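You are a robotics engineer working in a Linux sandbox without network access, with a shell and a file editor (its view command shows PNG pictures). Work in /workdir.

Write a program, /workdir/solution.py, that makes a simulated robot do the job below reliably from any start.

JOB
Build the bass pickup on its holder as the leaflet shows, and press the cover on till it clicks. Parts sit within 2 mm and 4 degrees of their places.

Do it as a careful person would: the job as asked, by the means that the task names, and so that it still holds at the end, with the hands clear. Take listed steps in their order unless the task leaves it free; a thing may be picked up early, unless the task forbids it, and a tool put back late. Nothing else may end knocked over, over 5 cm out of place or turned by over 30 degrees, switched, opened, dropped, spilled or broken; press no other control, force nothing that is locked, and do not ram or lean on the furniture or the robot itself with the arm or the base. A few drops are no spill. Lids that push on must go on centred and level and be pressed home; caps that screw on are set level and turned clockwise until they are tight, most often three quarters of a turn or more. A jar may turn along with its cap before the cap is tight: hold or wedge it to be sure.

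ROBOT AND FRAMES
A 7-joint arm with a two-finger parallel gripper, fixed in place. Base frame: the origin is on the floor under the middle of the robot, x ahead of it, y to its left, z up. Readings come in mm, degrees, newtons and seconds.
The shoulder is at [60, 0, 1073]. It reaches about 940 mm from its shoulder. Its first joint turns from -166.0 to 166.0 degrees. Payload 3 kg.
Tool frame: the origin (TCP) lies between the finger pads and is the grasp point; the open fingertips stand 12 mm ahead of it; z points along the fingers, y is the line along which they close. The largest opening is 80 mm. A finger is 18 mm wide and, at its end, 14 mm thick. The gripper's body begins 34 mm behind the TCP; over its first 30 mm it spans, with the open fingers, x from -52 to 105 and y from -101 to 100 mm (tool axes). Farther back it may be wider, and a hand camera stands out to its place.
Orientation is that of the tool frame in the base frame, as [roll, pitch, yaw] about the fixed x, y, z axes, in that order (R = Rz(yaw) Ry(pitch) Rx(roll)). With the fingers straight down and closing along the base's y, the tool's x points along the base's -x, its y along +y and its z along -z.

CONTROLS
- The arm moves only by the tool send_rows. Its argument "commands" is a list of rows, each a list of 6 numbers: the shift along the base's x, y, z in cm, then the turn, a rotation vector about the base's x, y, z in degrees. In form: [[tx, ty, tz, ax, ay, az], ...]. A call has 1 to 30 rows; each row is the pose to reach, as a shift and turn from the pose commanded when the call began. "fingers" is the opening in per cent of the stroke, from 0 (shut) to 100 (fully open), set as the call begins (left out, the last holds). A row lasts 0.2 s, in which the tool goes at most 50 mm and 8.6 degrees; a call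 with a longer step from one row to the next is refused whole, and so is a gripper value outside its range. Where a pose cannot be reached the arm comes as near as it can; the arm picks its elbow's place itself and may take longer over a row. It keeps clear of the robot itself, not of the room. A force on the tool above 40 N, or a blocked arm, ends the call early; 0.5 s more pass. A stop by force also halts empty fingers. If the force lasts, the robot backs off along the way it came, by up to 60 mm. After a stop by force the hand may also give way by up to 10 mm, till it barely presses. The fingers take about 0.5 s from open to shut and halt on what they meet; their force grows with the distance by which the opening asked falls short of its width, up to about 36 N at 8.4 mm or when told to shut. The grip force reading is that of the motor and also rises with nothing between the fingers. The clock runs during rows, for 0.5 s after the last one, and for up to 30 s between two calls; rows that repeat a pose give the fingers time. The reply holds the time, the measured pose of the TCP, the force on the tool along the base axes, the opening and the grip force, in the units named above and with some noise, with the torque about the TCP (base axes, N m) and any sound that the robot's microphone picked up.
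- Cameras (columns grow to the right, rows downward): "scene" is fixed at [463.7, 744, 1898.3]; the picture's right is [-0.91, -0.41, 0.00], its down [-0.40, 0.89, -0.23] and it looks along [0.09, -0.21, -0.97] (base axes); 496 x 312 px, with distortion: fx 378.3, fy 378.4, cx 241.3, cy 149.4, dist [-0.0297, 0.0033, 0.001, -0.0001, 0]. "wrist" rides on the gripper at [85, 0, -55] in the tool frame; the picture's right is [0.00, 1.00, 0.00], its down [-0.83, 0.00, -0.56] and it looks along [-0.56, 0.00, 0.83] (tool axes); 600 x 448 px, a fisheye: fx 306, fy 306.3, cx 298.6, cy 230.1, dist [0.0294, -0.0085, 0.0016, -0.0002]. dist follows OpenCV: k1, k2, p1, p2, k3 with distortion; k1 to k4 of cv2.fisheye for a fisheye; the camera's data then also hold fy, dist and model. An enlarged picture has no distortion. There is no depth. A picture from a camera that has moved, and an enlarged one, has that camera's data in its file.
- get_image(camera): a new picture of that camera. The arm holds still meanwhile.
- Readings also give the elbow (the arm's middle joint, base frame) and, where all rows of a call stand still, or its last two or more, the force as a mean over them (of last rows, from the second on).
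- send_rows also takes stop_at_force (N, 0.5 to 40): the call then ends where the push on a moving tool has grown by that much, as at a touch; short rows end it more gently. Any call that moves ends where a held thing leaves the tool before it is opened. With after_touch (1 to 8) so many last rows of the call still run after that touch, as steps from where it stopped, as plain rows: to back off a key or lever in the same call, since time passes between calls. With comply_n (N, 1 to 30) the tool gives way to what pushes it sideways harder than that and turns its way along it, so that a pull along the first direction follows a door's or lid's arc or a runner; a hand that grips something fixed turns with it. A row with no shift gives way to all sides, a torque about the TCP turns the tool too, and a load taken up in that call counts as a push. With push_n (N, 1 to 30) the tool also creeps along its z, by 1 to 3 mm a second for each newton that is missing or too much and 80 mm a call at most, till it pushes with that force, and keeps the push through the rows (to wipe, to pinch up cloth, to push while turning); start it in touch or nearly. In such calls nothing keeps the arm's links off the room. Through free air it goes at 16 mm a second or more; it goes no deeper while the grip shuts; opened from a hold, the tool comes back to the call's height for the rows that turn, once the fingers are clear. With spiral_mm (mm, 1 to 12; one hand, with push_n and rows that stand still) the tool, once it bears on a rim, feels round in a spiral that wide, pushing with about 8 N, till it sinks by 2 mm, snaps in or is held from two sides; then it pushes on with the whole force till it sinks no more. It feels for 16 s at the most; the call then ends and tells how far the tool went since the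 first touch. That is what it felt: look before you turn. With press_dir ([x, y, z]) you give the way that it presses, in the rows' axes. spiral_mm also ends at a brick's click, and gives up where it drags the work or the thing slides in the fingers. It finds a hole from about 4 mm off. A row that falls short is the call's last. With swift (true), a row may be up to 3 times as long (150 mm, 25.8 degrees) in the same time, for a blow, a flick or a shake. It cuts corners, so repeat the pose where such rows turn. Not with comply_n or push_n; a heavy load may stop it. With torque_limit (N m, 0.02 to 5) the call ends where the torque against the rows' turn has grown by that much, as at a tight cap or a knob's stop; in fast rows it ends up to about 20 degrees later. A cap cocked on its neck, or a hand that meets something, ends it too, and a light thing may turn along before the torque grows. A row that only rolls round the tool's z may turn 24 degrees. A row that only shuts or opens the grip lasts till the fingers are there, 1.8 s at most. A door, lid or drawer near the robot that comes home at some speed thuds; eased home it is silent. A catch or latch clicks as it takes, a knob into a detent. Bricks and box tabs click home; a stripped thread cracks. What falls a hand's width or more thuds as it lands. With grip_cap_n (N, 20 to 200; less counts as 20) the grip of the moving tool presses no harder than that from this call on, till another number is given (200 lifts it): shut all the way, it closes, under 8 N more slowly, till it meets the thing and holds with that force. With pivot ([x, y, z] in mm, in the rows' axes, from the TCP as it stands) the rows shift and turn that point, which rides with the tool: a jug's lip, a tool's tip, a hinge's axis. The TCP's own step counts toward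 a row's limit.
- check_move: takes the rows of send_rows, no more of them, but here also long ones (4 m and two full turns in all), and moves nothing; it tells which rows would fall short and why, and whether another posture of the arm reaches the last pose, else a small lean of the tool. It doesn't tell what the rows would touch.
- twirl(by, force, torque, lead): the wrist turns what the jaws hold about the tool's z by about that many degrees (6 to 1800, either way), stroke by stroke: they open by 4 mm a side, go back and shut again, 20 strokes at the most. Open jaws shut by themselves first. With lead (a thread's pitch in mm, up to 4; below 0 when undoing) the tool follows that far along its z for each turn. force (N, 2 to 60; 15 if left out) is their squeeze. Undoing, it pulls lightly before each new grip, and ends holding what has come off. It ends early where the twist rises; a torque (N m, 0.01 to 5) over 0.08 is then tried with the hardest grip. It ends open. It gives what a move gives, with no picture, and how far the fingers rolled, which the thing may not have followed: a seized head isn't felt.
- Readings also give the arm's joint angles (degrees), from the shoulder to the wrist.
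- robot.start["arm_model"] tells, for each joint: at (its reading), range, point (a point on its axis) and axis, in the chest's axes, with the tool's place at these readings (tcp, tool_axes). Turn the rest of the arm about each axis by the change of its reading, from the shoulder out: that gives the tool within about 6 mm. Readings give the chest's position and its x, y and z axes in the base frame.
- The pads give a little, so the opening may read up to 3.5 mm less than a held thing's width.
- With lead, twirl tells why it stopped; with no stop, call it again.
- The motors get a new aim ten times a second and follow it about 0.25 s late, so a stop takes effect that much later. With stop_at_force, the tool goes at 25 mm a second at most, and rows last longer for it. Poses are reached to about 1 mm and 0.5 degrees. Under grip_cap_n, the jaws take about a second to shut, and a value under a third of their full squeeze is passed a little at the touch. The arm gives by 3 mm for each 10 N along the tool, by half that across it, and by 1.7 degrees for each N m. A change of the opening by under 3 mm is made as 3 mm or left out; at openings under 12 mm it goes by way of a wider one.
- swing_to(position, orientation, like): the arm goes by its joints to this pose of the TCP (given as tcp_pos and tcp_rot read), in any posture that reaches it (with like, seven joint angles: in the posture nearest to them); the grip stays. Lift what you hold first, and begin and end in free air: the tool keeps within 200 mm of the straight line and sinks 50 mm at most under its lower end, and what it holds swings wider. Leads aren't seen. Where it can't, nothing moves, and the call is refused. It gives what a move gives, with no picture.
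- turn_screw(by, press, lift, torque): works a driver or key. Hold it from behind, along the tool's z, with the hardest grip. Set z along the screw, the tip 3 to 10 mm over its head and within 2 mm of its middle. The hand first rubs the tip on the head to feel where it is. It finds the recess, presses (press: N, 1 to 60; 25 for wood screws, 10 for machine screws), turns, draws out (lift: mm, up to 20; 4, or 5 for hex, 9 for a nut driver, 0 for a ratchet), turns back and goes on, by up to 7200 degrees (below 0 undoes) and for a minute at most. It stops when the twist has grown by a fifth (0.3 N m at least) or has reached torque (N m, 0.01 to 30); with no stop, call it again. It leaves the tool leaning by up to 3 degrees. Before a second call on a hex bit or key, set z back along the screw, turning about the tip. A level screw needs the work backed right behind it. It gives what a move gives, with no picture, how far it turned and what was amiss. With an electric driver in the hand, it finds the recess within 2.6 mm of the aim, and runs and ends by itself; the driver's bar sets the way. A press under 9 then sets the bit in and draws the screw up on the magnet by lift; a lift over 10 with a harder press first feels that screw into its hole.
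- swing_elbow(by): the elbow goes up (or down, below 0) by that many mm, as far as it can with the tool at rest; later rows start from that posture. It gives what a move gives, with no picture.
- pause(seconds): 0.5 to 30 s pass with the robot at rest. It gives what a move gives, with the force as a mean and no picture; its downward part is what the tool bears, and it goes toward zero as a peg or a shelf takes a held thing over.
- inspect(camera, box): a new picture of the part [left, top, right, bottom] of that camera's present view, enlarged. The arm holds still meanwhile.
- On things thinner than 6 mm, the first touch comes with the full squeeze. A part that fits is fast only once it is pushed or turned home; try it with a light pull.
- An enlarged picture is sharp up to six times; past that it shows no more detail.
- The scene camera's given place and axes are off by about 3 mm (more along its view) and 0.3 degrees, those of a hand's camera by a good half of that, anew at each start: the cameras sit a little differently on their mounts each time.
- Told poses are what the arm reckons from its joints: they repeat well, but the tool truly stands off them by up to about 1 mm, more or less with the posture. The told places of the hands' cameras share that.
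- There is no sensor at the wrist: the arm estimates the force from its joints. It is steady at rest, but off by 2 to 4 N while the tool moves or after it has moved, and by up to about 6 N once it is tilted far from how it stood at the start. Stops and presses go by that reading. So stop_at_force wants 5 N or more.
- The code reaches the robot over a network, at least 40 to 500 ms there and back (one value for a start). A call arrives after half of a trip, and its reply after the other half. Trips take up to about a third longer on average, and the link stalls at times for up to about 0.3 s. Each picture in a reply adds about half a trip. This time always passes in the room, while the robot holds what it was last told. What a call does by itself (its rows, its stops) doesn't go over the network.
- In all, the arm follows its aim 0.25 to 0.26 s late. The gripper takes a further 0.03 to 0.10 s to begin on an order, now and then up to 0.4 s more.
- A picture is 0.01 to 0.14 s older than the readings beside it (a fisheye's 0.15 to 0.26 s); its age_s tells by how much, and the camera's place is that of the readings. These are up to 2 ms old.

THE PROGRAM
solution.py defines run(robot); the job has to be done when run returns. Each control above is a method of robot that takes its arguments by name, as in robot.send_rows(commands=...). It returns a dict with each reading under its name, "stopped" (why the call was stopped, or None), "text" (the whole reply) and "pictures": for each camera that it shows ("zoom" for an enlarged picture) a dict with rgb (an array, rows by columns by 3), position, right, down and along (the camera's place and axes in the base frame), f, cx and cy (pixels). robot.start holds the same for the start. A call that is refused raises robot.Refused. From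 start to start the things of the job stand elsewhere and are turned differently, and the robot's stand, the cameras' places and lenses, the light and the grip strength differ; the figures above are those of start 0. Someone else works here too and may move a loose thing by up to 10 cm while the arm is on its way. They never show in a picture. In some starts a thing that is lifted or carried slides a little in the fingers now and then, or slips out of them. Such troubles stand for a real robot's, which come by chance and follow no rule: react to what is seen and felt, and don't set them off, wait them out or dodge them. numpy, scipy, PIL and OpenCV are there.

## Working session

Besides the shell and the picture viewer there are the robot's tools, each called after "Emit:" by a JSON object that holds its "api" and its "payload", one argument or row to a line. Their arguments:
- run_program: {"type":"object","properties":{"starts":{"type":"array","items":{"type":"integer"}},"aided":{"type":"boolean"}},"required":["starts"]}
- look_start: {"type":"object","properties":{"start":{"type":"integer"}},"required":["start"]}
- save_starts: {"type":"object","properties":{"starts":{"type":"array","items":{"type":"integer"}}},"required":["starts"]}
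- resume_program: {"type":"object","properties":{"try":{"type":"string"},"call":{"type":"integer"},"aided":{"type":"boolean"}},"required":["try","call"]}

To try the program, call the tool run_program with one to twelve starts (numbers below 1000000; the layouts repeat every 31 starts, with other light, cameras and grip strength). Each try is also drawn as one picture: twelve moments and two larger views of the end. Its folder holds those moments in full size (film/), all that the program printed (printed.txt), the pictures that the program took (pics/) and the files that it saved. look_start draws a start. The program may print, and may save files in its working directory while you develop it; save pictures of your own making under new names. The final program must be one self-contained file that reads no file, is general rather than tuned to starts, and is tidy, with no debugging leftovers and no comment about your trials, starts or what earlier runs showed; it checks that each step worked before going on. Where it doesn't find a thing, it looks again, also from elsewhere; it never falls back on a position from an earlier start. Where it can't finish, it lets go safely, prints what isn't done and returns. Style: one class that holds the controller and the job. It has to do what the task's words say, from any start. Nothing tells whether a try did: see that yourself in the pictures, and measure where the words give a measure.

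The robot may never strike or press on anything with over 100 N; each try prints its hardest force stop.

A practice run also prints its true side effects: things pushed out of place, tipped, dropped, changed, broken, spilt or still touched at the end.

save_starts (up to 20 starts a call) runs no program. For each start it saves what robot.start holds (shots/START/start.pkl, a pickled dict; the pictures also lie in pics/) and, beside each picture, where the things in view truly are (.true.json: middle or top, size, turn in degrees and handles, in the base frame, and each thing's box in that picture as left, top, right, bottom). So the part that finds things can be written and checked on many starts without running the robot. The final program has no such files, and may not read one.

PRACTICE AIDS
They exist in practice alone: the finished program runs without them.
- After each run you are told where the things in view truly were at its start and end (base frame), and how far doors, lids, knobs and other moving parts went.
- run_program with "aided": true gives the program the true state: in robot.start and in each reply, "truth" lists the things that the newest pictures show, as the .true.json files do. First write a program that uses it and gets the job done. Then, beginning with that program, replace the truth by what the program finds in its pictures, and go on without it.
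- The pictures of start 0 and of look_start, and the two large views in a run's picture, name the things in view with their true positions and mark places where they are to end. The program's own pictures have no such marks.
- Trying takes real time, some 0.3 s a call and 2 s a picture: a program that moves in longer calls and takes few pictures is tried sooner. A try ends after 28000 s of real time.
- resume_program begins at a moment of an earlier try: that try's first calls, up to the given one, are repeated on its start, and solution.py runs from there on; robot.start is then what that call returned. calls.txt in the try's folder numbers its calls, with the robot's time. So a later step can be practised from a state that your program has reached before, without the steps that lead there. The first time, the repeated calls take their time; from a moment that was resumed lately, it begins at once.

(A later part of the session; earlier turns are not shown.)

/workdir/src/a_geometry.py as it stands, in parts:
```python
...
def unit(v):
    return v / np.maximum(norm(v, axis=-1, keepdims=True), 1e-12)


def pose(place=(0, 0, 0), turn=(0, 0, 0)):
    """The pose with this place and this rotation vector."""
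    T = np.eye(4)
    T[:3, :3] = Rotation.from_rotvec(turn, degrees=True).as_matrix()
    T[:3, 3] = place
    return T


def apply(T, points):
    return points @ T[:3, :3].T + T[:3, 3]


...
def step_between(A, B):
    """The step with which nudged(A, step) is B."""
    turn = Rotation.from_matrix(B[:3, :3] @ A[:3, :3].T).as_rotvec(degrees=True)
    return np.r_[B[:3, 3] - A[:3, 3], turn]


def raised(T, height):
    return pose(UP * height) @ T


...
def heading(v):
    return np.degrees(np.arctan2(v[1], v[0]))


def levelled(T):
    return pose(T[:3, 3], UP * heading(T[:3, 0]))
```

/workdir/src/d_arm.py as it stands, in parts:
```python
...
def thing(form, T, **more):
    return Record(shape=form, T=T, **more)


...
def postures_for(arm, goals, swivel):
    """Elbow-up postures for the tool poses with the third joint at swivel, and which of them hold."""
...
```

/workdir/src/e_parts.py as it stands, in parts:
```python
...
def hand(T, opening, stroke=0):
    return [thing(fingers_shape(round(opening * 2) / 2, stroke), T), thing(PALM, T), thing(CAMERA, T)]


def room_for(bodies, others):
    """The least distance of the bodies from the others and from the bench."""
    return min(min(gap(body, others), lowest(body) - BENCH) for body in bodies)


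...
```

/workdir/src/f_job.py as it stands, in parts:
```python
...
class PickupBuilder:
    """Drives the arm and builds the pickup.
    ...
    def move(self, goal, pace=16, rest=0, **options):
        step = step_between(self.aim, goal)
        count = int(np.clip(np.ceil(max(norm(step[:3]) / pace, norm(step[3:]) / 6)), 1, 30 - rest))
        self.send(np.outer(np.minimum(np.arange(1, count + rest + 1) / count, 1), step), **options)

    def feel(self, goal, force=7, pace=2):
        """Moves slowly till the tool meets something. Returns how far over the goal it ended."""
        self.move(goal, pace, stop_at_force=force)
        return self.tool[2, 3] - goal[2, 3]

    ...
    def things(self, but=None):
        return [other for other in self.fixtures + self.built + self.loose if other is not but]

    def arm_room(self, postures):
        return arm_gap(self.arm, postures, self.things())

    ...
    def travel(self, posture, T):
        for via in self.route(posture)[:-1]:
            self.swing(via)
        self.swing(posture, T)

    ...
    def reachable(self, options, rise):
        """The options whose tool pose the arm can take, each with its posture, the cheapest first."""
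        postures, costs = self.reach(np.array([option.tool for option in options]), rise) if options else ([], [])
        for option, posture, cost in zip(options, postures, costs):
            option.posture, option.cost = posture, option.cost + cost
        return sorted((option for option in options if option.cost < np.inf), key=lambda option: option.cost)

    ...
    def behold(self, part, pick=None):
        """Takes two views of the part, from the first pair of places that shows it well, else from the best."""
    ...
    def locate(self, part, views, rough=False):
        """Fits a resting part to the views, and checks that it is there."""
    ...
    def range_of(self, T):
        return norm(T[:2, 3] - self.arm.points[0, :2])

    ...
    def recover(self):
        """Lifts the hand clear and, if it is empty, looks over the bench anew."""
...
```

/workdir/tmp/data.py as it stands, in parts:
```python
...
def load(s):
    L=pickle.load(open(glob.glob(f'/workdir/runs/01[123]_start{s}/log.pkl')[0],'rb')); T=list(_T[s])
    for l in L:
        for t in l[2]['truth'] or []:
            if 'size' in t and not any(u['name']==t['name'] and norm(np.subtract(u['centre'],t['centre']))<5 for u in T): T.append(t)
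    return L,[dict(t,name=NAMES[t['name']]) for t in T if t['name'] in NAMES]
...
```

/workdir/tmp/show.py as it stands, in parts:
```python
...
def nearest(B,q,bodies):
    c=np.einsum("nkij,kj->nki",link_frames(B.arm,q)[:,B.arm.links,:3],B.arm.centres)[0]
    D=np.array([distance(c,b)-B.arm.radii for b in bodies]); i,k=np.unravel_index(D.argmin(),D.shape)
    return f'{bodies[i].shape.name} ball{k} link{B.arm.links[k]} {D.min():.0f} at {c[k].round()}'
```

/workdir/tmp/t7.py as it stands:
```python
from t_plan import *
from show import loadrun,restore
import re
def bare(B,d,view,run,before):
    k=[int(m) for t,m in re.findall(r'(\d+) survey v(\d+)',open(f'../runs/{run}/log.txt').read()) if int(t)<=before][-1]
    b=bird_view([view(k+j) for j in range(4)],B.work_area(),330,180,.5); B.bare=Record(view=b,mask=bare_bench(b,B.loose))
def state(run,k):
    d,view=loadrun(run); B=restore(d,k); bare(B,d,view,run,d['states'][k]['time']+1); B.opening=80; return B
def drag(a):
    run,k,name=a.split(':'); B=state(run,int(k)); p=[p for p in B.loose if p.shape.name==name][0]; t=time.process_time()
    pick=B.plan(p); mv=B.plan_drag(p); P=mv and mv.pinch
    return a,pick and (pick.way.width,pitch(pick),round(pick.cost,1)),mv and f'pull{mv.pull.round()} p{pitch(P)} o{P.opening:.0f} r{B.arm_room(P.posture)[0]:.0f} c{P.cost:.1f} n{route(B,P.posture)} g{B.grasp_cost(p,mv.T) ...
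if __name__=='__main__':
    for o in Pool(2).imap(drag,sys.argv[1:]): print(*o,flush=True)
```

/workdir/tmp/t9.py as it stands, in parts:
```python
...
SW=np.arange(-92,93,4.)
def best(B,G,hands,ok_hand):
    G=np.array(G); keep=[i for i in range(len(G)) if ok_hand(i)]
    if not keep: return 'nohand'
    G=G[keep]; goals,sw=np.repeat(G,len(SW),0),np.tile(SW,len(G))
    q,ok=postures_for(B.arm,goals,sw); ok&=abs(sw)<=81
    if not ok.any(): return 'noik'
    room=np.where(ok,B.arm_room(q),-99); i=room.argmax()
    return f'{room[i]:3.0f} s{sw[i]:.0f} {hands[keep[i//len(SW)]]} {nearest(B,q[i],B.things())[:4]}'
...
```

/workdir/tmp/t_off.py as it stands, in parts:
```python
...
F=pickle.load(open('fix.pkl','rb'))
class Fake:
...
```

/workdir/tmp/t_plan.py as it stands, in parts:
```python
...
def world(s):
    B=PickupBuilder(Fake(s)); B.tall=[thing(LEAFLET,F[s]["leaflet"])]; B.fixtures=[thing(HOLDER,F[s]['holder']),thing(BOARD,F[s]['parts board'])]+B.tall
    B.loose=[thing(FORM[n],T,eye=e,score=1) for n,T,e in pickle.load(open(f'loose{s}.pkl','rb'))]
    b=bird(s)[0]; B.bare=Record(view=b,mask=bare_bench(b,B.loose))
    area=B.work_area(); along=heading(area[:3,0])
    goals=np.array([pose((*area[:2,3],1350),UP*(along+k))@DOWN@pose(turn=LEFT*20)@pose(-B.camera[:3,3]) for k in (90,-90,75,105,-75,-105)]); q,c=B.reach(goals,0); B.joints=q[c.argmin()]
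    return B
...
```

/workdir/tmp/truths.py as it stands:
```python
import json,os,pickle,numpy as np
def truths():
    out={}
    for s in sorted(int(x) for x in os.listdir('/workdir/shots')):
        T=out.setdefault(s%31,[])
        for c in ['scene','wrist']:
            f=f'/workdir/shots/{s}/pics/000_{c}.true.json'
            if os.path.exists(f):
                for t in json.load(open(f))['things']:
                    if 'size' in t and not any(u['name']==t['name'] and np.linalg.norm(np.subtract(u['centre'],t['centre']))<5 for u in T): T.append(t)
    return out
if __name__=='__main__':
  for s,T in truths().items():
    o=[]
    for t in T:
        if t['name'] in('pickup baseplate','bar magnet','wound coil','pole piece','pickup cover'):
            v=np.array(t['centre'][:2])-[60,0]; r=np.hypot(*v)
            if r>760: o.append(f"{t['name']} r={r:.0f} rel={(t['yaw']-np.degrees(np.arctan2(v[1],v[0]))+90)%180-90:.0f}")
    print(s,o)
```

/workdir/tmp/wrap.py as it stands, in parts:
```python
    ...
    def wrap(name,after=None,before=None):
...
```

```bash
cd /workdir; grep -n "def hooks" -A75 tmp/src_ctx5/f_job.py | head -120; grep -n "def drag" -A22 tmp/src_ctx5/f_job.py; grep -n "def tip_pose" -A10 tmp/src_ctx5/e_parts.py; ls runs; nproc
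```

```text
400:    def hooks(self, part, side):
401-        """Ways to draw the part with one finger of the open hand, the best first.
402-
403-        The finger goes just behind the part, or presses on it far enough back not to tip it.
404-        The side is a frame on the bench below the part's middle, with its x pointing to the back.
405-        """
406-        depth, length, top = apply(inv(side) @ part.T, part.shape.edges[:, :3]).max(0)
407-        offsets, options = np.array([0, -0.4, 0.4, -0.8, 0.8]) * length if length > depth else [0], []
408-        for turn, pitch, finger in product(spins(12), (0, 20, 35, 47, 60), SIDES):
409-            stance = turn @ tip_pose(pitch, finger)
410-            points = apply(stance, fingers_shape(80).edges[:, :3])
411-            tip = points[(points[:, 2] < 8) & (norm(points, axis=1) < 40)]
412-            for offset in offsets:
413-                behind = depth + 1.5 - tip[:, 0].min(), offset - tip[:, 1].mean(), max(top - 6, 1.5)
414-                on_top = max(1.1 * top - depth, -0.7 * depth), offset, top
415-                cost = 0.02 * pitch + 0.05 * abs(offset)
416-                options += [Record(tool=side @ pose(behind) @ stance, press=0, cost=cost + 0.1 * depth),
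417-                            Record(tool=side @ pose(on_top) @ stance, press=5, cost=cost + 0.2 * top)]
418-        return (hook for hook in self.reachable(options, 20)
419-                if room_for(hand(raised(hook.tool, hook.press), 80), self.things()) > 0.5)
420-
421-    def plan_drag(self, part):
422-        """A hook and a pull that bring the part within the hand's reach, or nearer to it."""
423-        others, drags = self.things(but=part), []
424-        least = min(6, gap(thing(part.shape, raised(part.T, 2)), others) - 1)
425-        for turn in spins(90):
426-            side = pose((*middle(part.shape, part.T)[:2], BENCH), UP * heading(part.T[:3, 0])) @ turn
427-            nearer = self.range_of(side @ pose(AHEAD * -50)) < self.range_of(side) + 15
428-            hooks = list(islice(self.hooks(part, side), 40)) if nearer else []
429-            for pull in PULLS @ side[:3, :3].T if hooks else ():
430-                path = [thing(part.shape, pose(pull * share + UP * 2) @ part.T) for share in np.linspace(0.1, 1, 10)]
431-                if min(gap(body, others) for body in path) < least or not self.is_bare(path[-1]):
432-                    continue
433-                if hook := self.hook_for(pull, hooks, others):
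434-                    cost = self.grasp_cost(part, pose(pull) @ part.T) + 0.3 * hook.cost
435-                    drags.append((cost + 0.02 * self.range_of(path[-1].T), len(drags), hook, pull))
436-        return min(drags)[2:] if drags else None
437-
438-    def hook_for(self, pull, hooks, others):
439-        """The first of the hooks from which arm and hand can make the pull, or None."""
440-        paths = np.array([[pose(pull * share) @ hook.tool for share in np.linspace(0.2, 1, 5)] for hook in hooks])
441-        starts = np.repeat([hook.posture for hook in hooks], 5, 0)
442-        postures, reached = follow(self.arm, starts, np.concatenate(paths))
443-        clear = (reached & (self.arm_room(postures) > 4)).reshape(-1, 5).all(1)
444-        return next((hook for hook, path, usable in zip(hooks, paths, clear)
445-                     if usable and all(room_for(hand(T, 80), others) > 1 for T in path)), None)
446-
447-    def blocker_of(self, part):
448-        """The loose part that lies on this one or keeps the fingers from it, or None."""
449-        neighbours = [other for other in self.loose if other is not part]
450-        if pick := next(self.picks(part, self.fixtures + self.built, firm=False), None):
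451-            bodies = hand(pick.tool, pick.opening, 10)
452-            return min((other for other in neighbours if gap(other, bodies) < 3),
453-                       key=lambda other: gap(other, bodies), default=None)
454-        return None
455-
456-    # -------------------------------------------------------- handling
457-
458-    def examine(self, part):
459-        """Looks at the part from close by. Returns the view and a grasp, or None for the grasp."""
460-        pick = self.plan(part)
461-        self.set_fingers(80)
462-        for _ in range(3):
463-            if pick:
464-                self.travel_beside(pick.posture, raised(pick.tool, HOVER - 15))
465-            else:
466-                self.overlook(middle(part.shape, part.T) + UP * 200, range(0, 360, 20))
467-            view = self.look_at(part, margin=35)
468-            self.locate(part, [view], rough=True)
469-            pick = self.plan(part)
470-            if not pick or abs(pick.posture - self.joints).max() < 25:
471-                return view, pick
472-        self.travel_beside(pick.posture, raised(pick.tool, HOVER - 15))
473-        return self.look_at(part), pick
474-
475-    def take(self, part, pick, view):
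517:    def drag(self, part, hook, pull):
518-        """Draws the part over the bench with one finger."""
519-        self.travel(hook.posture, raised(hook.tool, 20))
520-        self.feel(raised(hook.tool, -hook.press), force=18)
521-        if not self.reply["stopped"]:
522-            self.feel(pose(pull) @ self.aim, force=18, pace=5)
523-        self.move(raised(self.aim, 25), pace=6)
524-        self.viewpoints = cycle(VIEWPOINTS)
525-        self.survey()
526-
527-    def seat(self, place):
528-        """Carries the held part to its seat and sets it in. Returns whether it sits there."""
529-        part, kind, base = self.held, KINDS[self.held.shape.name], self.base_of(self.held)
530-        seat = inv(base.T) @ raised(place.T, -kind.drop)
531-        self.travel_beside(place.posture, raised(place.tool, kind.entry + 20 - kind.drop))
532-        side_view = self.sight(base, seat)
533-        self.move(raised(base.T @ seat, kind.entry + 16) @ inv(part.in_hand))
534-        for shift in ((0, 0), (0, 0), (0.9, 0), (-0.9, 0), (0, 0.8), (0, -0.8)):
535-            self.move(raised(base.T @ seat, kind.entry + 4) @ inv(part.in_hand), pace=8)
536-            self.sight(base, seat, [side_view])
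537-            self.line_up(raised(base.T @ seat @ pose((*shift, 0)), kind.entry + 1.5))
538-            spare = 4 * (part.shape is COVER)
539-            if self.feel(raised(self.aim, kind.drop - kind.entry - 2.5), force=8, pace=1.5) < 2.6 + spare:
62:def tip_pose(pitch, side):
63-    """The tool's pose that rests both fingertips (side 0), or one of the open hand, on the origin."""
64-    return DOWN @ pose(turn=AHEAD * 3 * side) @ pose(turn=LEFT * pitch) @ pose((8.8 * (pitch > 0), -51 * side, -12))
65-
66-
67-def hand(T, opening, stroke=0):
68-    return [thing(fingers_shape(round(opening * 2) / 2, stroke), T), thing(PALM, T), thing(CAMERA, T)]
69-
70-
71-def room_for(bodies, others):
72-    """The least distance of the bodies from the others and from the bench."""
002_start1
004_start4
005_start10
006_start29
007_start10
008_start10
009_start13
009_start41
009_start44
009_start48
009_start49
009_start53
009_start54
009_start55
010_start0
010_start10
011_start0
011_start1
011_start10
011_start11
011_start2
011_start3
011_start4
011_start5
011_start6
011_start7
011_start8
011_start9
012_start12
012_start13
012_start14
012_start15
012_start16
012_start17
012_start18
012_start19
012_start20
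012_start21
013_start22
013_start23
013_start24
013_start25
013_start26
013_start27
013_start28
013_start29
013_start30
014_start10
015_start21
015_start3
016_start3
017_start11
017_start17
017_start21
017_start3
018_start11
018_start7
019_start65
019_start68
019_start70
019_start73
019_start81
019_start89
020_start100
020_start104
020_start105
020_start106
020_start113
020_start120
020_start121
020_start93
020_start99
021_start125
021_start126
022_start99
023_start99
024_start104
024_start105
024_start106
024_start113
024_start121
024_start99
025_start6
2
```

View /workdir/runs/025_start6/pics/000_scene.png

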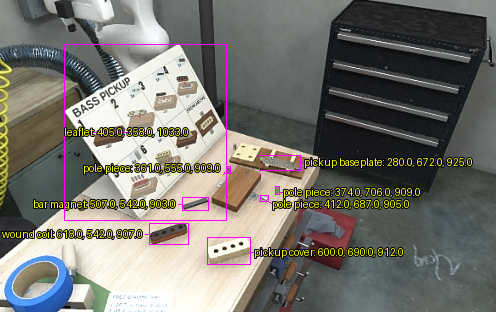

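```bash
cd /workdir; ls runs/024_start99 runs/024_start99/film; cat tmp/data.py; head -40 tmp/t_off.py
```

```text
runs/024_start99:
calls.txt
film
film.png
log.pkl
log.txt
pics
printed.txt
program.py
solution.py

runs/024_start99/film:
00_0s.png
01_41s.png
02_67s.png
03_94s.png
04_119s.png
05_169s.png
06_227s.png
07_282s.png
08_349s.png
09_435s.png
10_553s.png
11_659s.png
import sys,pickle,glob,json,time,os
sys.path.insert(0,'/workdir/tmp')
for f in sorted(glob.glob('/workdir/src/[a-f]_*.py')): exec(compile(open(f).read(),f,'exec'))
from truths import truths
NAMES={'pickup baseplate':'baseplate','bar magnet':'magnet','wound coil':'coil','pole piece':'pole piece','pickup cover':'cover','leaflet':'leaflet','pickup parts board':'parts board'}
def toview(z):
    T=np.eye(4); T[:3,:3]=Rotation.from_matrix(np.array([z['right'],z['down'],z['along']]).T).as_matrix(); T[:3,3]=z['position']
    return make_view(z['rgb'],T,z['f'],(z['cx'],z['cy']))
_T=truths()
def load(s):
    L=pickle.load(open(glob.glob(f'/workdir/runs/01[123]_start{s}/log.pkl')[0],'rb')); T=list(_T[s])
    for l in L:
        for t in l[2]['truth'] or []:
            if 'size' in t and not any(u['name']==t['name'] and norm(np.subtract(u['centre'],t['centre']))<5 for u in T): T.append(t)
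    return L,[dict(t,name=NAMES[t['name']]) for t in T if t['name'] in NAMES]
def draw(v,items,sc=1,im=None,col=(255,0,255),covers=()):
    if im is None: im=cv2.resize(np.clip(v.rgb,0,255).astype('u1')[:,:,::-1],None,fx=sc,fy=sc,interpolation=cv2.INTER_CUBIC if sc>1 else cv2.INTER_AREA)
    for m,T in items:
        P,D,_=outline(m,T,v,covers); uv=(project(v,P)+.5)*sc-.5
        for u in uv: cv2.circle(im,(int(u[0]*16),int(u[1]*16)),11,col,-1,cv2.LINE_AA,4)
    return im
def montage(ims,nc,out='/workdir/tmp/a.png'):
    H=max(i.shape[0] for i in ims);W=max(i.shape[1] for i in ims)
    ims=[cv2.copyMakeBorder(i,0,H-i.shape[0],0,W-i.shape[1],0) for i in ims]
    while len(ims)%nc: ims.append(ims[0]*0)
    cv2.imwrite(out,np.vstack([np.hstack(ims[i:i+nc]) for i in range(0,len(ims),nc)]))
from data import *
from multiprocessing import Pool
cv2.setNumThreads(1)
F=pickle.load(open('fix.pkl','rb'))
class Fake:
    Refused=RuntimeError
    def __init__(s,k): s.start=pickle.load(open(f'/workdir/shots/{k}/start.pkl','rb'))
def builder(s):
    from t_parts import bird
    B=PickupBuilder(Fake(s)); B.tall=[thing(LEAFLET,F[s]['leaflet'])]; B.fixtures=[thing(HOLDER,F[s]['holder']),thing(BOARD,F[s]['parts board'])]+B.tall
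    b,V,T=bird(s)
    if b is None: return None,T
    b.covers=B.tall
    B.loose=find_parts(b,B.todo,B.fixtures,[apply(B.fixtures[0].T,LEFT*k*47) for k in SIDES]); return B,T
def one(s):
    t=time.time(); B,T=builder(s)
    if B is None: return ''
    o=f'{s} {time.time()-t:.0f}s'
    for p in B.loose:
        m=middle(p.shape,p.T); c=[x for x in T if x['name']==p.shape.name and norm(m[:2]-x['centre'][:2])<12]
        o+=f" {p.shape.name[:3]}{'_' if tilt(p.T)>45 else ''}:{p.score*100:.0f}"+(('' if norm(m-c[0]['centre'])<3.5 else str((m-c[0]['centre']).round().astype(int))) if c else '?')
    pickle.dump([(p.shape.name,p.T,p.eye) for p in B.loose],open(f'/workdir/tmp/loose{s}.pkl','wb'))
    return o
if __name__=='__main__': print('\n'.join(Pool(2).map(one,list(map(int,sys.argv[1:])) or range(31))))
```

```bash
cd /workdir/tmp; cat > t10.py <<'E'
from t9 import *
def one(s):
    B=state('024_start106',0) if s==13 else world(s); o=''
    p=[x for x in B.loose if x.shape is COVER][0]; fr=pose((*p.T[:2,3],BENCH),UP*heading(p.T[:3,0]))
    rad=heading(p.T[:3,3]-B.arm.points[0]); o+=f'{s} r{B.range_of(p.T):.0f} axis{(heading(p.T[:3,0])-rad+90)%180-90:.0f}'
    H=B.fixtures[0].T; B.loose=[p]; B.built=[thing(PLATE,raised(H,22)),thing(COIL,raised(H,30))]+[thing(POLE,H@pose((x,0,30))) for x in POLE_PLACES]
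    near=lambda T: T[:2,2]@unit((p.T[:3,3]-B.arm.points[0])[:2])>0.1
    for roll in (10,20,30):
        G,N=[],[]
        for x,yaw,pitch,f in product((-28.5,28.5),range(0,360,12),(20,30,40,50,60),SIDES):
            T=fr@pose((x,0,23.4-2.5))@pose(turn=UP*yaw)@DOWN@pose(turn=AHEAD*roll*f)@pose(turn=LEFT*pitch)@pose((8.8,-52*f,-12))
            if near(T): G.append(T); N.append(f'x{x},y{(yaw+heading(fr[:3,0])-rad+180)%360-180:.0f},p{pitch},f{f}')
        o+=f'\n   roll{roll} '+best(B,G,N,lambda i:room_for(hand(raised(G[i],5),80),B.things())>.5)
    return o
if __name__=='__main__':
    for o in Pool(2).imap(one,list(map(int,sys.argv[1:]))): print(o,flush=True)
E
time python t10.py 6 11 13 27 12 14 25
```

```text
6 r877 axis86
   roll10  10 s-72 x28.5,y26,p60,f1 leaf
   roll20  -1 s-80 x28.5,y-22,p50,f1 leaf
   roll30   5 s-80 x28.5,y-22,p50,f1 leaf
11 r882 axis82
   roll10  38 s-76 x28.5,y34,p60,f1 leaf
   roll20  14 s-80 x28.5,y-14,p40,f-1 leaf
   roll30  17 s-76 x28.5,y-14,p50,f1 pole
13 r896 axis-27
   roll10   1 s-68 x-28.5,y21,p60,f1 leaf
   roll20   4 s-80 x-28.5,y-15,p50,f1 leaf
   roll30  -1 s4 x-28.5,y-27,p60,f-1 leaf
27 r928 axis-75
   roll10  -3 s-68 x28.5,y33,p60,f1 leaf
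   roll20 -11 s-80 x28.5,y-15,p50,f-1 leaf
   roll30 -16 s-80 x28.5,y-15,p50,f-1 leaf
12 r832 axis85
   roll10  38 s-80 x28.5,y-23,p40,f1 pole
   roll20  43 s-80 x28.5,y-23,p40,f1 leaf
   roll30  45 s-80 x28.5,y-23,p40,f1 leaf
14 r833 axis50
   roll10  35 s-76 x-28.5,y-22,p40,f1 leaf
   roll20  35 s-76 x-28.5,y-22,p40,f1 leaf
   roll30  35 s-76 x-28.5,y-34,p40,f1 leaf
25 r806 axis-7
   roll10  30 s-60 x-28.5,y-19,p30,f1 leaf
   roll20  36 s-64 x-28.5,y-55,p40,f-1 leaf
   roll30  38 s-60 x-28.5,y-55,p50,f-1 coil
real	0m21.871s
user	0m39.419s
sys	0m0.614s
```

```bash
cd /workdir; python - <<'E'
import cv2,numpy as np,glob
ims=[cv2.imread(f) for f in ('runs/024_start99/film/08_349s.png',sorted(glob.glob('runs/024_start106/film/*'))[8],sorted(glob.glob('runs/020_start120/film/*'))[8],sorted(glob.glob('runs/024_start104/film/*'))[9])]
print([i.shape for i in ims])
cv2.imwrite('tmp/a.png',np.vstack([np.hstack(ims[:2]),np.hstack(ims[2:])]))
E
grep -n "drag" -B12 -A14 runs/024_start106/log.txt | cut -c1-170 | head -70
```

```text
[(400, 640, 3), (400, 640, 3), (400, 640, 3), (400, 640, 3)]
150-374   lined [-0.15, 0.24, -0.11, 0.15, 0.17, -0.0] calls 3
151-376    sent [  0.    0.  -12.5] err [-0.1  0.5  0.6] q [42 48 20 66  9 84 55] room 29 F [0.3 0.  1.6]
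152-376   feel left 0.6 F [0.3 0.  1.6]
153-378    sent [0. 0. 0.] err [0.  0.5 0.4] q [42 48 20 66  9 84 55] room 29 F [0.3 0.5 3.1]
154-382  fit#48 rest pole v[48] 0.77 [405.2 612.4 930.5 h-180.0 t0.0] d [ 0.4 -0.5 -0.6 -0.  -0.1  0. ] E [-0.2 -0.4  0. ]
155-382 SITS pole piece True
156-382 -- advance 7
157-382 plan st15 cover None
158-389   swing [593.8 639.3 1001.9 h40.0 t160.0] [  39   50   20   61  -23   52 -159] off [-1.  2.] room [18. 16.]
159-392   swing [560.4 679.1 1001.9 h40.0 t160.0] [  44   54   20   54  -25   56 -156] off [-1.  2.] room [8. 9.]
160-393  fit#49 rest cove v[49, 50] 0.45 [621.7 697.7 899.5 h23.9 t0.0] d [-0.3 -0.6 -0.5  0.   0.1  0.1] E [-0.4 -0.1 -0.8]
161-393 plan st16 cover None
162:393 !! drag cover [ -3.5 -24.7   0. ] p 47
163-410   swing [530.1 579.1 960.5 h26.7 t167.5] [  57   39   -5   81   -9   55 -148] off [-0.  1.] room [45. 44.]
164-412   swing [531.3 490.7 1050.0 h5.2 t146.7] [ 102   36  -60   98   -2   54 -129] off [-0.  1.] room [50. 50.]
165-415   swing [569.9 659.9 954.2 h-2.9 t132.9] [  95   89  -87   59   50   57 -127] off [-0. -0.] room [12. 12.]
166-418    sent [  0.   0. -20.] err [-0.2  0.1 -0.3] q [  94   87  -80   59   42   54 -124] room 3 F [-0.2 -1.3  1.4]
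167-418   feel left -0.3 F [-0.2 -1.3  1.4]
168-419    sent [ -3.5 -24.7   0. ] err [ 0.3  0.4 -0. ] q [ 100   85  -79   70   43   49 -127] room 7 F [ 0.6 -0.7 -1.5]
169-419   feel left -0.0 F [ 0.6 -0.7 -1.5]
170-421    sent [ 0.  0. 25.] err [ 0.3  0.3 -0.2] q [ 100   83  -80   70   42   50 -128] room 25 F [-0.4 -2.1 -2.1]
171-424   swing [492.6 540.8 1179.1 h-2.7 t132.9] [ 122   39  -80   97   -3   49 -120] off [ 1. -2.] room [50. 50.]
172-429   swing [430.9 554.7 1270.1 h74.9 t160.0] [   7   14   55   84   -7   69 -194] off [-2.  3.] room [50. 50.]
173-435 survey v51 cove[624.8 691.9 900.1 h32.0 t0.1]0.59
174-435 -- advance 7
175-435 plan st18 cover None
176-440   swing [597.0 632.9 1001.9 h40.0 t160.0] [  38   49   20   62  -23   52 -160] off [-1.  2.] room [18. 15.]
177-442   swing [563.6 672.7 1001.9 h40.0 t160.0] [  43   53   20   56  -25   55 -156] off [-1.  2.] room [15. 13.]
178-444  fit#50 rest cove v[55, 56] 0.39 [624.6 691.8 900.0 h32.1 t0.0] d [-0.2 -0.  -0.1  0.   0.   0.1] E [-0.4  0.1 -0.3]
179-444 plan st19 cover None
180:444 !! drag cover [  0. -25.   0.] p 47
181-460   swing [534.0 568.6 959.2 h25.4 t167.6] [  56   38   -5   82  -10   56 -147] off [ 0. -1.] room [44. 44.]
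182-462   swing [531.4 478.0 1049.7 h2.5 t146.2] [ 102   35  -60   98   -4   56 -127] off [ 1. -1.] room [50. 50.]
183-465   swing [569.0 648.1 954.6 h-6.7 t132.9] [  96   89  -87   60   48   59 -124] off [ 0. -0.] room [16. 16.]
184-468    sent [  0.   0. -20.] err [0.1 0.2 0.3] q [  95   86  -80   60   41   56 -120] room 8 F [-0.2 -1.8  0.3]
185-468   feel left 0.3 F [-0.2 -1.8  0.3]
186-469    sent [  0. -25.   0.] err [-0.3 -0.2 -0. ] q [ 100   85  -79   71   42   51 -124] room 4 F [-0.6 -0.5 -0.5]
187-469   feel left -0.0 F [-0.6 -0.5 -0.5]
188-471    sent [ 0.  0. 25.] err [-0.  -0.2  0.1] q [ 100   83  -80   71   40   52 -125] room 25 F [-1.1 -2.6 -3. ]
189-474   swing [493.6 529.7 1180.2 h-7.0 t132.9] [ 122   39  -80   97   -5   52 -116] off [ 1. -2.] room [50. 50.]
190-480   swing [430.9 554.7 1270.1 h74.9 t160.0] [   7   14   55   84   -7   69 -194] off [-1.  1.] room [50. 50.]
191-485 survey v57 cove[628.2 685.4 900.1 h37.6 t0.1]0.57
192-485 -- advance 7
193-485 plan st21 cover None
194-490   swing [600.4 626.4 1001.9 h40.0 t160.0] [  37   49   20   64  -23   51 -160] off [-1.  2.] room [18. 17.]
195-493   swing [567.0 666.2 1001.9 h40.0 t160.0] [  42   52   20   58  -25   54 -156] off [-1.  1.] room [17. 16.]
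196-494  fit#51 rest cove v[61, 62] 0.44 [628.3 685.4 899.6 h37.7 t0.0] d [ 0.  -0.1 -0.4 -0.   0.   0.1] E [ 0.5  0.1 -0.7]
197-494 plan st22 cover None
198:494 !! drag cover [-75.   27.7   0. ] p 35
199-518   swing [585.3 634.9 993.4 h19.5 t154.9] [  47   49   11   62  -32   55 -130] off [-0.  0.] room [22. 23.]
200-520   swing [610.6 596.3 954.6 h-2.2 t144.9] [  52   48    0   69  -40   51 -102] off [-0.  0.] room [12. 13.]
201-523    sent [  0.   0. -20.] err [-0.6  0.2 -0.4] q [  52   50    0   70  -41   50 -101] room 4 F [-0.8 -1.3  1.1]
202-523   feel left -0.4 F [-0.8 -1.3  1.1]
203-527    sent [-75.   27.7   0. ] err [-0.3  0.1 -0.2] q [ 58  46   0  76 -43  51 -93] room 23 F [ 0.4 -1.9 -1.5]
204-527   feel left -0.2 F [ 0.4 -1.9 -1.5]
205-532   swing [430.9 554.7 1270.1 h74.9 t160.0] [   7   14   55   84   -7   69 -194] off [-1.  1.] room [50. 50.]
206-537 survey v63 cove[620.4 694.2 900.0 h25.6 t0.1]0.55
207-537 -- advance 7
208-537 plan st24 cover None
209-542   swing [592.6 635.2 1001.8 h40.0 t160.0] [  38   49   20   63  -23   52 -159] off [-1.  2.] room [19. 17.]
210-545   swing [559.2 675.0 1001.8 h40.0 t160.0] [  43   53   20   57  -25   55 -156] off [-1.  2.] room [16. 13.]
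211-546  fit#52 rest cove v[67, 68] 0.56 [620.4 693.8 899.1 h25.8 t0.0] d [-0.3 -0.3 -0.9 -0.   0.   0.1] E [-0.6  0.3 -1.2]
212-546 plan st25 cover None
213:546 !! drag cover [-79.5   8.7   0. ] p 47
214-566   swing [535.7 568.0 960.4 h25.5 t167.6] [  56   38   -5   82  -10   56 -147] off [ 1. -1.] room [44. 44.]
215-569   swing [542.9 471.1 1053.8 h2.2 t146.4] [ 101   35  -60   98   -4   56 -128] off [-0.  0.] room [50. 50.]
216-571   swing [589.6 635.7 959.8 h-7.0 t132.9] [  94   89  -87   60   48   59 -125] off [ 0. -0.] room [3. 4.]
217-574    sent [  0.   0. -25.] err [0.2 0.8 4.8] q [  93   86  -80   61   41   54 -122] room -2 F [-1.1 -2.3  8.3]
218-574   feel left 4.8 F [-1.1 -2.3  8.3]
219-579    sent [-79.5   8.7   0. ] err [0.1 0.4 0.2] q [ 106   85  -81   73   41   54 -121] room 22 F [ 0.4 -3.  -0.9]
```

View /workdir/tmp/a.png

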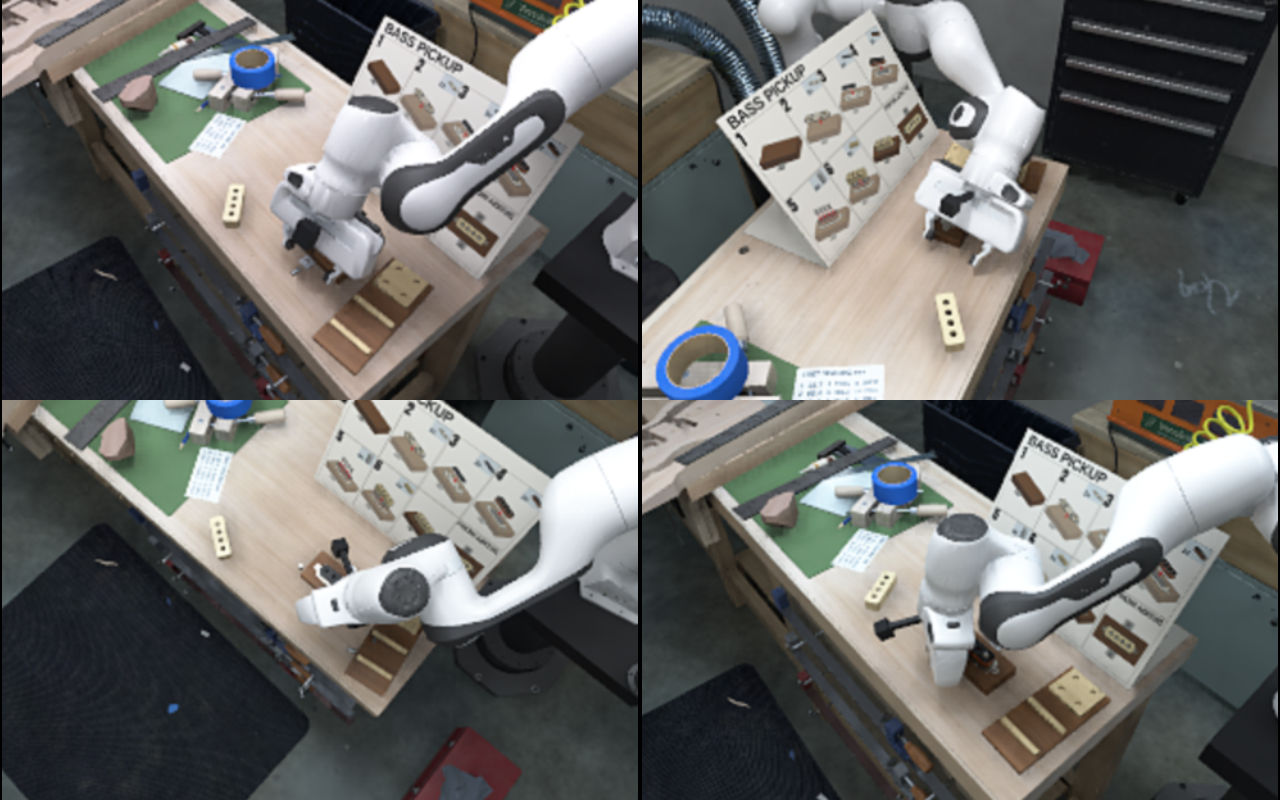

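```bash
cd /workdir; python - <<'E'
import re,glob,numpy as np
seen=set()
for f in sorted(glob.glob('runs/0[12]*/log.txt')):
    L=open(f).read().splitlines()
    for a,b in zip(L,L[1:]):
        if ' swing ' in a and ' sent ' in b:
            qa=re.search(r'\] \[([^\]]*)\] off \[([^\]]*)\]',a); qb=re.search(r' q \[([^\]]*)\]',b)
            if not qa: continue
            q=np.array(qa[1].split(),float); off=np.array(qa[2].split(),float); r=np.array(qb[1].split(),float)
            key=(round(q[2]/4),round(q[1]/6),round(q[3]/10))
            if abs(q[2])>50 and key not in seen: seen.add(key); print(f[5:17],q[:4].astype(int),'actual q3',q[2]+off[1],'->',r[:4].astype(int),re.search(r'sent (\[[^\]]*\])',b)[1])
E
```

```text
018_start11/ [ 75  85 -78  57] actual q3 -73.0 -> [ 74  83 -72  57] [  0.   0. -22.]
019_start68/ [ 94  89 -87  61] actual q3 -83.0 -> [ 94  86 -82  61] [  0.   0. -12.]
019_start73/ [ 75  89 -87  52] actual q3 -82.0 -> [ 75  87 -82  53] [  0.   0. -12.]
019_start89/ [ 74  86 -78  53] actual q3 -73.0 -> [ 74  84 -72  54] [  0.   0. -12.]
020_start105 [ 86  81 -78  67] actual q3 -74.0 -> [ 85  78 -72  68] [  0.   0. -20.]
020_start106 [ 93  86 -87  61] actual q3 -87.0 -> [ 93  85 -83  62] [  0.   0. -25.]
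024_start106 [ 98  82 -78  77] actual q3 -76.0 -> [ 95  76 -68  76] [  0.   0. -20.]
024_start106 [ 97  73 -68  79] actual q3 -66.0 -> [ 95  72 -64  78] [  0.   0. -25.]
024_start121 [119  72 -87 102] actual q3 -89.0 -> [118  75 -86 102] [  0.   0. -25.]
```

```bash
cd /workdir/tmp; cat > t10.py <<'E'
from t9 import *
def one(s):
    B=state('024_start106',0) if s==13 else world(s); o=''
    p=[x for x in B.loose if x.shape is COVER][0]; fr=pose((*p.T[:2,3],BENCH),UP*heading(p.T[:3,0]))
    rad=heading(p.T[:3,3]-B.arm.points[0]); o+=f'{s} r{B.range_of(p.T):.0f} axis{(heading(p.T[:3,0])-rad+90)%180-90:.0f}'
    H=B.fixtures[0].T; B.loose=[p]; B.built=[thing(PLATE,raised(H,22)),thing(COIL,raised(H,30))]+[thing(POLE,H@pose((x,0,30))) for x in POLE_PLACES]
    G,N=[],[]
    for x,yaw,pitch,roll,f in product((-28.5,28.5),range(-64,65,8),(35,45,52,59,66),(8,15,22),SIDES):
        T=pose(apply(fr,np.array((x,0,23.4-2.5))),UP*(yaw+rad))@DOWN@pose(turn=AHEAD*roll*f)@pose(turn=LEFT*pitch)@pose((8.8,-52*f,-12))
        G.append(T); N.append(f'x{x},y{yaw},p{pitch},r{roll*f}')
    G=np.array(G); SW=np.array([-87,-78,-68,-55,-40,-20,0,20,40]); goals,sw=np.repeat(G,len(SW),0),np.tile(SW,len(G))
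    q,ok=postures_for(B.arm,goals,sw); room=np.where(ok,B.arm_room(q),-99); n=0
    for i in np.argsort(-room):
        k=i//len(SW); h=room_for(hand(raised(G[k],5),80),B.things())
        if h>.5:
            o+=f'\n   {room[i]:.0f} s{sw[i]} {N[k]} hand{h:.0f} {nearest(B,q[i],B.things())[:24]} {q[i].round().astype(int)}'; n+=1
            if n==5: break
    return o
if __name__=='__main__':
    for o in Pool(2).imap(one,list(map(int,sys.argv[1:]))): print(o,flush=True)
E
time python t10.py 6 11 13 27
```

```text
6 r877 axis86
   13 s-78 x28.5,y32,p59,r8 hand3 leaflet ball8 link3 13 a [ 96  83 -78  77 141  66 102]
   12 s-87 x28.5,y-40,p45,r-8 hand3 coil ball17 link4 12 at  [  96   91  -87   64   64   48 -153]
   11 s-87 x28.5,y-32,p45,r-8 hand3 pole piece ball18 link4  [  96   92  -87   66   73   44 -166]
   11 s-87 x28.5,y-48,p45,r-8 hand3 leaflet ball8 link3 11 a [  94   91  -87   60   56   53 -141]
   10 s-78 x-28.5,y16,p66,r8 hand3 leaflet ball10 link4 10  [ 98  86 -78  79 151  51 104]
11 r882 axis82
   42 s-78 x28.5,y32,p59,r8 hand3 leaflet ball8 link3 42 a [ 80  83 -78  74 141  66 103]
   37 s-68 x28.5,y24,p59,r8 hand3 coil ball24 link6 37 at  [ 80  76 -68  72 132  51 103]
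   34 s-68 x28.5,y32,p59,r8 hand3 leaflet ball3 link2 34 a [ 77  75 -68  73 132  60  98]
   26 s-55 x28.5,y16,p66,r15 hand2 leaflet ball3 link2 26 a [ 76  69 -55  71 137  38  99]
   25 s-78 x28.5,y40,p59,r8 hand3 leaflet ball8 link3 25 a [ 77  83 -78  73 140  74  98]
13 r896 axis-27
   7 s-68 x-28.5,y16,p66,r15 hand2 leaflet ball3 link2 7 at [ 96  75 -68  79 145  47 103]
   5 s-78 x-28.5,y-16,p52,r22 hand2 leaflet ball10 link4 5 a [  95   87  -78   64  115   31 -193]
   5 s-68 x-28.5,y24,p66,r8 hand3 leaflet ball3 link2 5 at [ 96  75 -68  81 144  54  93]
   3 s-87 x-28.5,y-48,p45,r-8 hand3 leaflet ball10 link4 3 a [  95   91  -87   65   58   52 -144]
   2 s-78 x-28.5,y-48,p45,r-8 hand3 leaflet ball3 link2 2 at [  95   84  -78   66   45   47 -140]
27 r928 axis-75
   20 s-78 x28.5,y32,p66,r8 hand3 leaflet ball8 link3 20 a [ 76  87 -78  63 150  60 101]
   12 s-68 x28.5,y24,p66,r8 hand3 pole piece ball19 link4  [ 76  81 -68  61 142  47 101]
   10 s-68 x28.5,y32,p66,r8 hand3 leaflet ball3 link2 10 a [ 74  80 -68  62 141  57  97]
   1 s-78 x28.5,y40,p66,r8 hand3 leaflet ball8 link3 1 at [ 73  87 -78  61 149  70  98]
   1 s-68 x28.5,y32,p66,r15 hand2 leaflet ball3 link2 1 at [ 72  80 -68  61 141  60 103]
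real	0m4.146s
user	0m7.510s
sys	0m0.494s
```

```bash
cd /workdir; cat tmp/solution_wrap.py; cat > solution.py <<'E'
import sys
sys.path.insert(0,'/workdir/tmp')
import wrap
def hook(G,B,w,say,P):
    globals().update({k:v for k,v in G.items() if k not in('run','print','__name__')})
    def build(s):
        s.recover()
        part=[p for p in s.loose if p.shape is COVER][0]
        # pitch, roll (+: outer corner low), corner y, spot (x,y), force
        for pitch,roll,cy,spot,force in ((55,-4,41,(0,9),6),(55,8,53,(0,9),6),(30,-4,41,(0,9),6),(60,8,50,(9.5,0),6),(60,8,50,(-9.5,0),6),(50,20,52,(9.5,0),6),(60,-6,43,(9.5,0),6)):
            s.locate(part,s.behold(part),rough=True); T0=part.T
            opts=[]
            for yaw,f,sy in product(range(0,360,12),SIDES,SIDES):
                T=pose(apply(levelled(T0),np.array((spot[0],spot[1]*sy,23.4))),UP*yaw)@DOWN@pose(turn=AHEAD*roll*f)@pose(turn=LEFT*pitch)@pose((8.8,-cy*f,-12))
                z=unit(T[:3,2]*(1,1,0)); along=abs(z@T0[:3,0])
                if room_for(hand(raised(T,1),80),s.things())>.3 : opts.append(Record(tool=T,cost=3*(1-along) if spot[1] else 0,z=z))
            opts=s.reachable(opts,20)
            if not opts: print('none',pitch,roll); continue
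            o=opts[0]; s.travel(o.posture,raised(o.tool,20)); s.move(raised(o.tool,5))
            left=s.feel(raised(o.tool,-7),force=force,pace=1)-7; F=s.reply['force']
            pull=-o.z*15 if not spot[1] else -np.sign(o.z@T0[:3,0])*T0[:3,0]*15
            s.feel(pose(pull)@s.aim,force=18,pace=3); F2=s.reply['force']; s.move(raised(s.aim,25),pace=6)
            s.locate(part,s.behold(part),rough=True)
            print(pitch,roll,spot,'left %.1f'%left,F,F2,'pull',pull.round(),'moved',step_between(T0,part.T).round(1))
        raise RuntimeError('end')
    B.build=build
def run(robot): wrap.run(robot,hook)
E
cd tmp; python - <<'E'
from t_plan import *
for s in range(31):
    if s==13: continue
    L=pickle.load(open(f'loose{s}.pkl','rb')); B=PickupBuilder(Fake(s))
    H=F[s]['holder']
    print(s,*[f"{n[:3]}{B.range_of(T):.0f}/{norm((T-H)[:2,3]):.0f}" for n,T,e in L if n in('cover','coil','magnet')],end=' | ' if s%3<2 else '\n')
E
```

```text
import sys
sys.path.insert(0, '/workdir/tmp')
from wrap import run
0 cov840/155 coi766/187 mag736/113 | 1 cov725/154 coi708/92 mag669/91 | 2 cov735/155 coi725/107 mag573/89
3 cov754/274 coi744/159 mag686/79 | 4 cov811/209 coi794/262 mag757/106 | 5 cov771/227 coi722/273 mag586/162
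6 cov877/200 coi779/214 mag702/114 | 7 cov569/107 coi725/161 mag635/91 | 8 cov764/189 coi832/135 mag640/184
9 cov756/232 coi607/127 mag502/118 | 10 cov484/91 coi707/259 mag395/158 | 11 cov882/243 coi756/179 mag694/111
12 cov832/213 coi776/114 mag750/81 | 14 cov833/168 coi717/140 mag559/182
15 cov767/238 coi620/130 mag635/94 | 16 cov752/166 coi725/221 mag523/178 | 17 cov660/150 coi603/268 mag469/163
18 cov693/197 coi610/268 mag692/133 | 19 cov757/113 coi870/208 mag836/137 | 20 cov854/191 coi709/146 mag508/199
21 cov746/140 coi682/145 mag666/98 | 22 cov629/259 coi644/106 mag662/138 | 23 cov773/195 coi654/149 mag637/108
24 cov586/176 coi471/109 mag536/90 | 25 cov806/224 coi887/230 mag638/199 | 26 cov840/200 coi795/232 mag702/111
27 cov928/266 coi832/214 mag492/223 | 28 cov892/168 coi788/172 mag614/126 | 29 cov817/174 coi719/173 mag592/116
30 cov872/209 coi676/91 mag818/94 | 
```

Emit:
{"api": "run_program", "payload": {
  "starts": [3],
  "aided": true
}}

```text
start 3: the program ran to its end; ended at 274 s after 138 calls; force stops 0; side effects: none; picture: runs/026_start3/film.png
truly, at the start (base frame, mm): pickup baseplate middle [311.0, 563.0, 919.0], turned 24.0 degrees; bar magnet middle [492.0, 537.0, 903.0], turned -176.0 degrees; wound coil middle [622.0, 491.0, 907.0], turned -22.0 degrees; pole piece middle [616.0, 403.0, 909.0], turned -10.0 degrees; pole piece middle [558.0, 438.0, 909.0], turned -63.0 degrees; pole piece middle [413.0, 328.0, 909.0], turned 110.0 degrees; pole piece middle [472.0, 343.0, 909.0], turned 115.0 degrees; pickup cover middle [723.0, 366.0, 912.0], turned 172.0 degrees; leaflet middle [455.0, 208.0, 1033.0], turned 180.0 degrees; pickup parts board middle [326.0, 468.0, 908.0], turned -174.0 degrees
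truly, at the end (base frame, mm): pickup baseplate middle [311.0, 563.0, 919.0], turned 24.0 degrees; bar magnet middle [492.0, 537.0, 903.0], turned -176.0 degrees; wound coil middle [622.0, 491.0, 907.0], turned -22.0 degrees; pole piece middle [611.0, 404.0, 909.0], turned -8.0 degrees; pole piece middle [558.0, 438.0, 909.0], turned -63.0 degrees; pole piece middle [413.0, 328.0, 909.0], turned 110.0 degrees; pole piece middle [472.0, 343.0, 909.0], turned 115.0 degrees; pickup cover middle [661.0, 397.0, 912.0], turned 170.0 degrees; fret spacing card middle [849.0, 451.0, 902.0], turned 118.0 degrees; outer handscrew handle middle [845.0, 273.0, 926.0], turned to -0.0 degrees (shut 0.0, open 360.0); leaflet middle [455.0, 208.0, 1033.0], turned 180.0 degrees; blue bar clamp pad middle [554.0, 609.0, 747.0], slid to -0.0 (shut 0.0, open 25.0); blue masking tape roll middle [922.0, 298.0, 971.0], turned 180.0 degrees; pickup parts board middle [326.0, 468.0, 908.0], turned -174.0 degrees; blue pencil middle [957.0, 404.0, 906.0], turned 108.0 degrees; blue bar clamp jaw middle [515.0, 609.0, 734.0], slid to 0.0 (shut 0.0, open 420.0)
truly, parts that move: outer handscrew handle turns from 0 (shut) to 360 (open) degrees: -0 at the start, -0 to -0 on the way, -0 at the end; handscrew jaw turns from -12 (shut) to 38 (open) degrees: -0 at the start, -0 to -0 on the way, -0 at the end; inner handscrew handle turns from 0 (shut) to 360 (open) degrees: -0 at the start, -0 to -0 on the way, -0 at the end; blue bar clamp pad slides from 0 (shut) to 25 (open) mm: -0 at the start, -0 to -0 on the way, -0 at the end; blue bar clamp jaw slides from 0 (shut) to 420 (open) mm: 0 at the start, 0 to 0 on the way, 0 at the end
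55 -4 (0, 9) left 0.5 [0.5, -0.2, 1.1] [-0.3, -0.6, 0.1] pull [-15.   2.  -0.] moved [-0.1 -0.1 -0.5  0.   0.  -0. ]
55 8 (0, 9) left -0.3 [2.1, -1.2, 3.8] [2.6, -1.9, 2.5] pull [-15.   2.   0.] moved [-12.8   3.6  -0.4  -0.    0.    1. ]
30 -4 (0, 9) left 0.8 [0.2, -0.7, 1.0] [2.2, 0.3, 2.3] pull [-15.   2.  -0.] moved [-9.4  0.5 -0.3  0.   0.1 -0.1]
60 8 (9.5, 0) left -0.1 [0.2, -1.3, 1.8] [1.3, -2.3, 1.8] pull [-14.   5.   0.] moved [-11.4   3.   -0.2   0.1   0.    1.2]
60 8 (-9.5, 0) left 0.4 [-0.5, -0.5, 1.7] [0.3, -1.6, 3.9] pull [-11.  10.   0.] moved [-8.   8.6  0.2  0.   0.   1.7]
50 20 (9.5, 0) left -1.5 [0.1, -0.6, 1.7] [1.3, -1.4, 4.1] pull [-9. 12.  0.] moved [-8.9 10.5  0.7  0.2  0.  -4. ]
60 -6 (9.5, 0) left -0.5 [1.0, -0.7, 3.5] [0.8, -1.8, 6.2] pull [-13.   7.   0.] moved [-11.    5.5  -0.6   0.    0.   -1.3]
267 Giving up: end. Not done: seat the baseplate, seat the magnet, seat the coil, seat the pole piece, seat the po
274 built 0 real 359s cpu 110s views 35
```

```bash
cd /workdir; cat > solution.py <<'E'
import sys
sys.path.insert(0,'/workdir/tmp')
import wrap
def hook(G,B,w,say,P):
    globals().update({k:v for k,v in G.items() if k not in('run','print','__name__')})
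    def build(s):
        s.recover()
        part=[p for p in s.loose if p.shape is COVER][0]; home=part.T[:3,3].copy()
        s.locate(part,s.behold(part),rough=True)
        for pitch,roll,cy,spot,L,pre in ((60,8,50,(28.5,3),30,1),(60,8,50,(9.5,3),30,1),(45,8,50,(28.5,3),30,1),(45,20,52,(9.5,1),45,1),(45,20,52,(28.5,1),45,0),(60,8,50,(19,8),30,1),(60,-5,42,(19,8),30,1),(60,8,50,(28.5,0),45,1),(45,8,50,(9.5,0),45,2)):
            T0=part.T; opts=[]
            for yaw,f,sy,sx in product(range(0,360,8),SIDES,SIDES,SIDES):
                T=pose(apply(levelled(T0),np.array((spot[0]*sx,spot[1]*sy,23.4))),UP*yaw)@DOWN@pose(turn=AHEAD*roll*f)@pose(turn=LEFT*pitch)@pose((8.8,-cy*f,-12))
                z=unit(T[:3,2]*(1,1,0)); pull=-sy*T0[:3,1]*L; a=np.degrees(np.arccos(-z@unit(pull)))
                if min(abs(a-32),abs(a-148))<12 and room_for(hand(raised(T,1),80),s.things())>.3 : opts.append(Record(tool=T,cost=0.05*norm(T0[:3,3]+pull-home),pull=pull,a=a))
            opts=s.reachable(opts,20)
            if not opts: print('none',pitch,roll); continue
            o=opts[0]; s.travel(o.posture,raised(o.tool,20)); s.move(raised(o.tool,5))
            left=s.feel(raised(o.tool,-7),force=6,pace=1)-7
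            if pre: s.move(raised(s.aim,-pre),rest=1)
            F=s.reply['force']; pull=o.pull
            s.feel(pose(pull)@s.aim,force=18,pace=3); F2=s.reply['force']; s.move(raised(s.aim,25),pace=6)
            part.T=pose(pull*.85)@part.T
            s.locate(part,s.behold(part),rough=True)
            hp=np.array((spot[0],0,0)); d=[(apply(part.T,hp*k)-apply(T0,hp*k))@unit(pull) for k in SIDES]
            print(pitch,roll,spot,'a%.0f left %.1f'%(o.a,left),F[2],F2[2],'pull',L,'moved',np.round(d,1),step_between(T0,part.T)[3:].round())
        raise RuntimeError('end')
    B.build=build
def run(robot): wrap.run(robot,hook)
E
```

```text
(no output)
```

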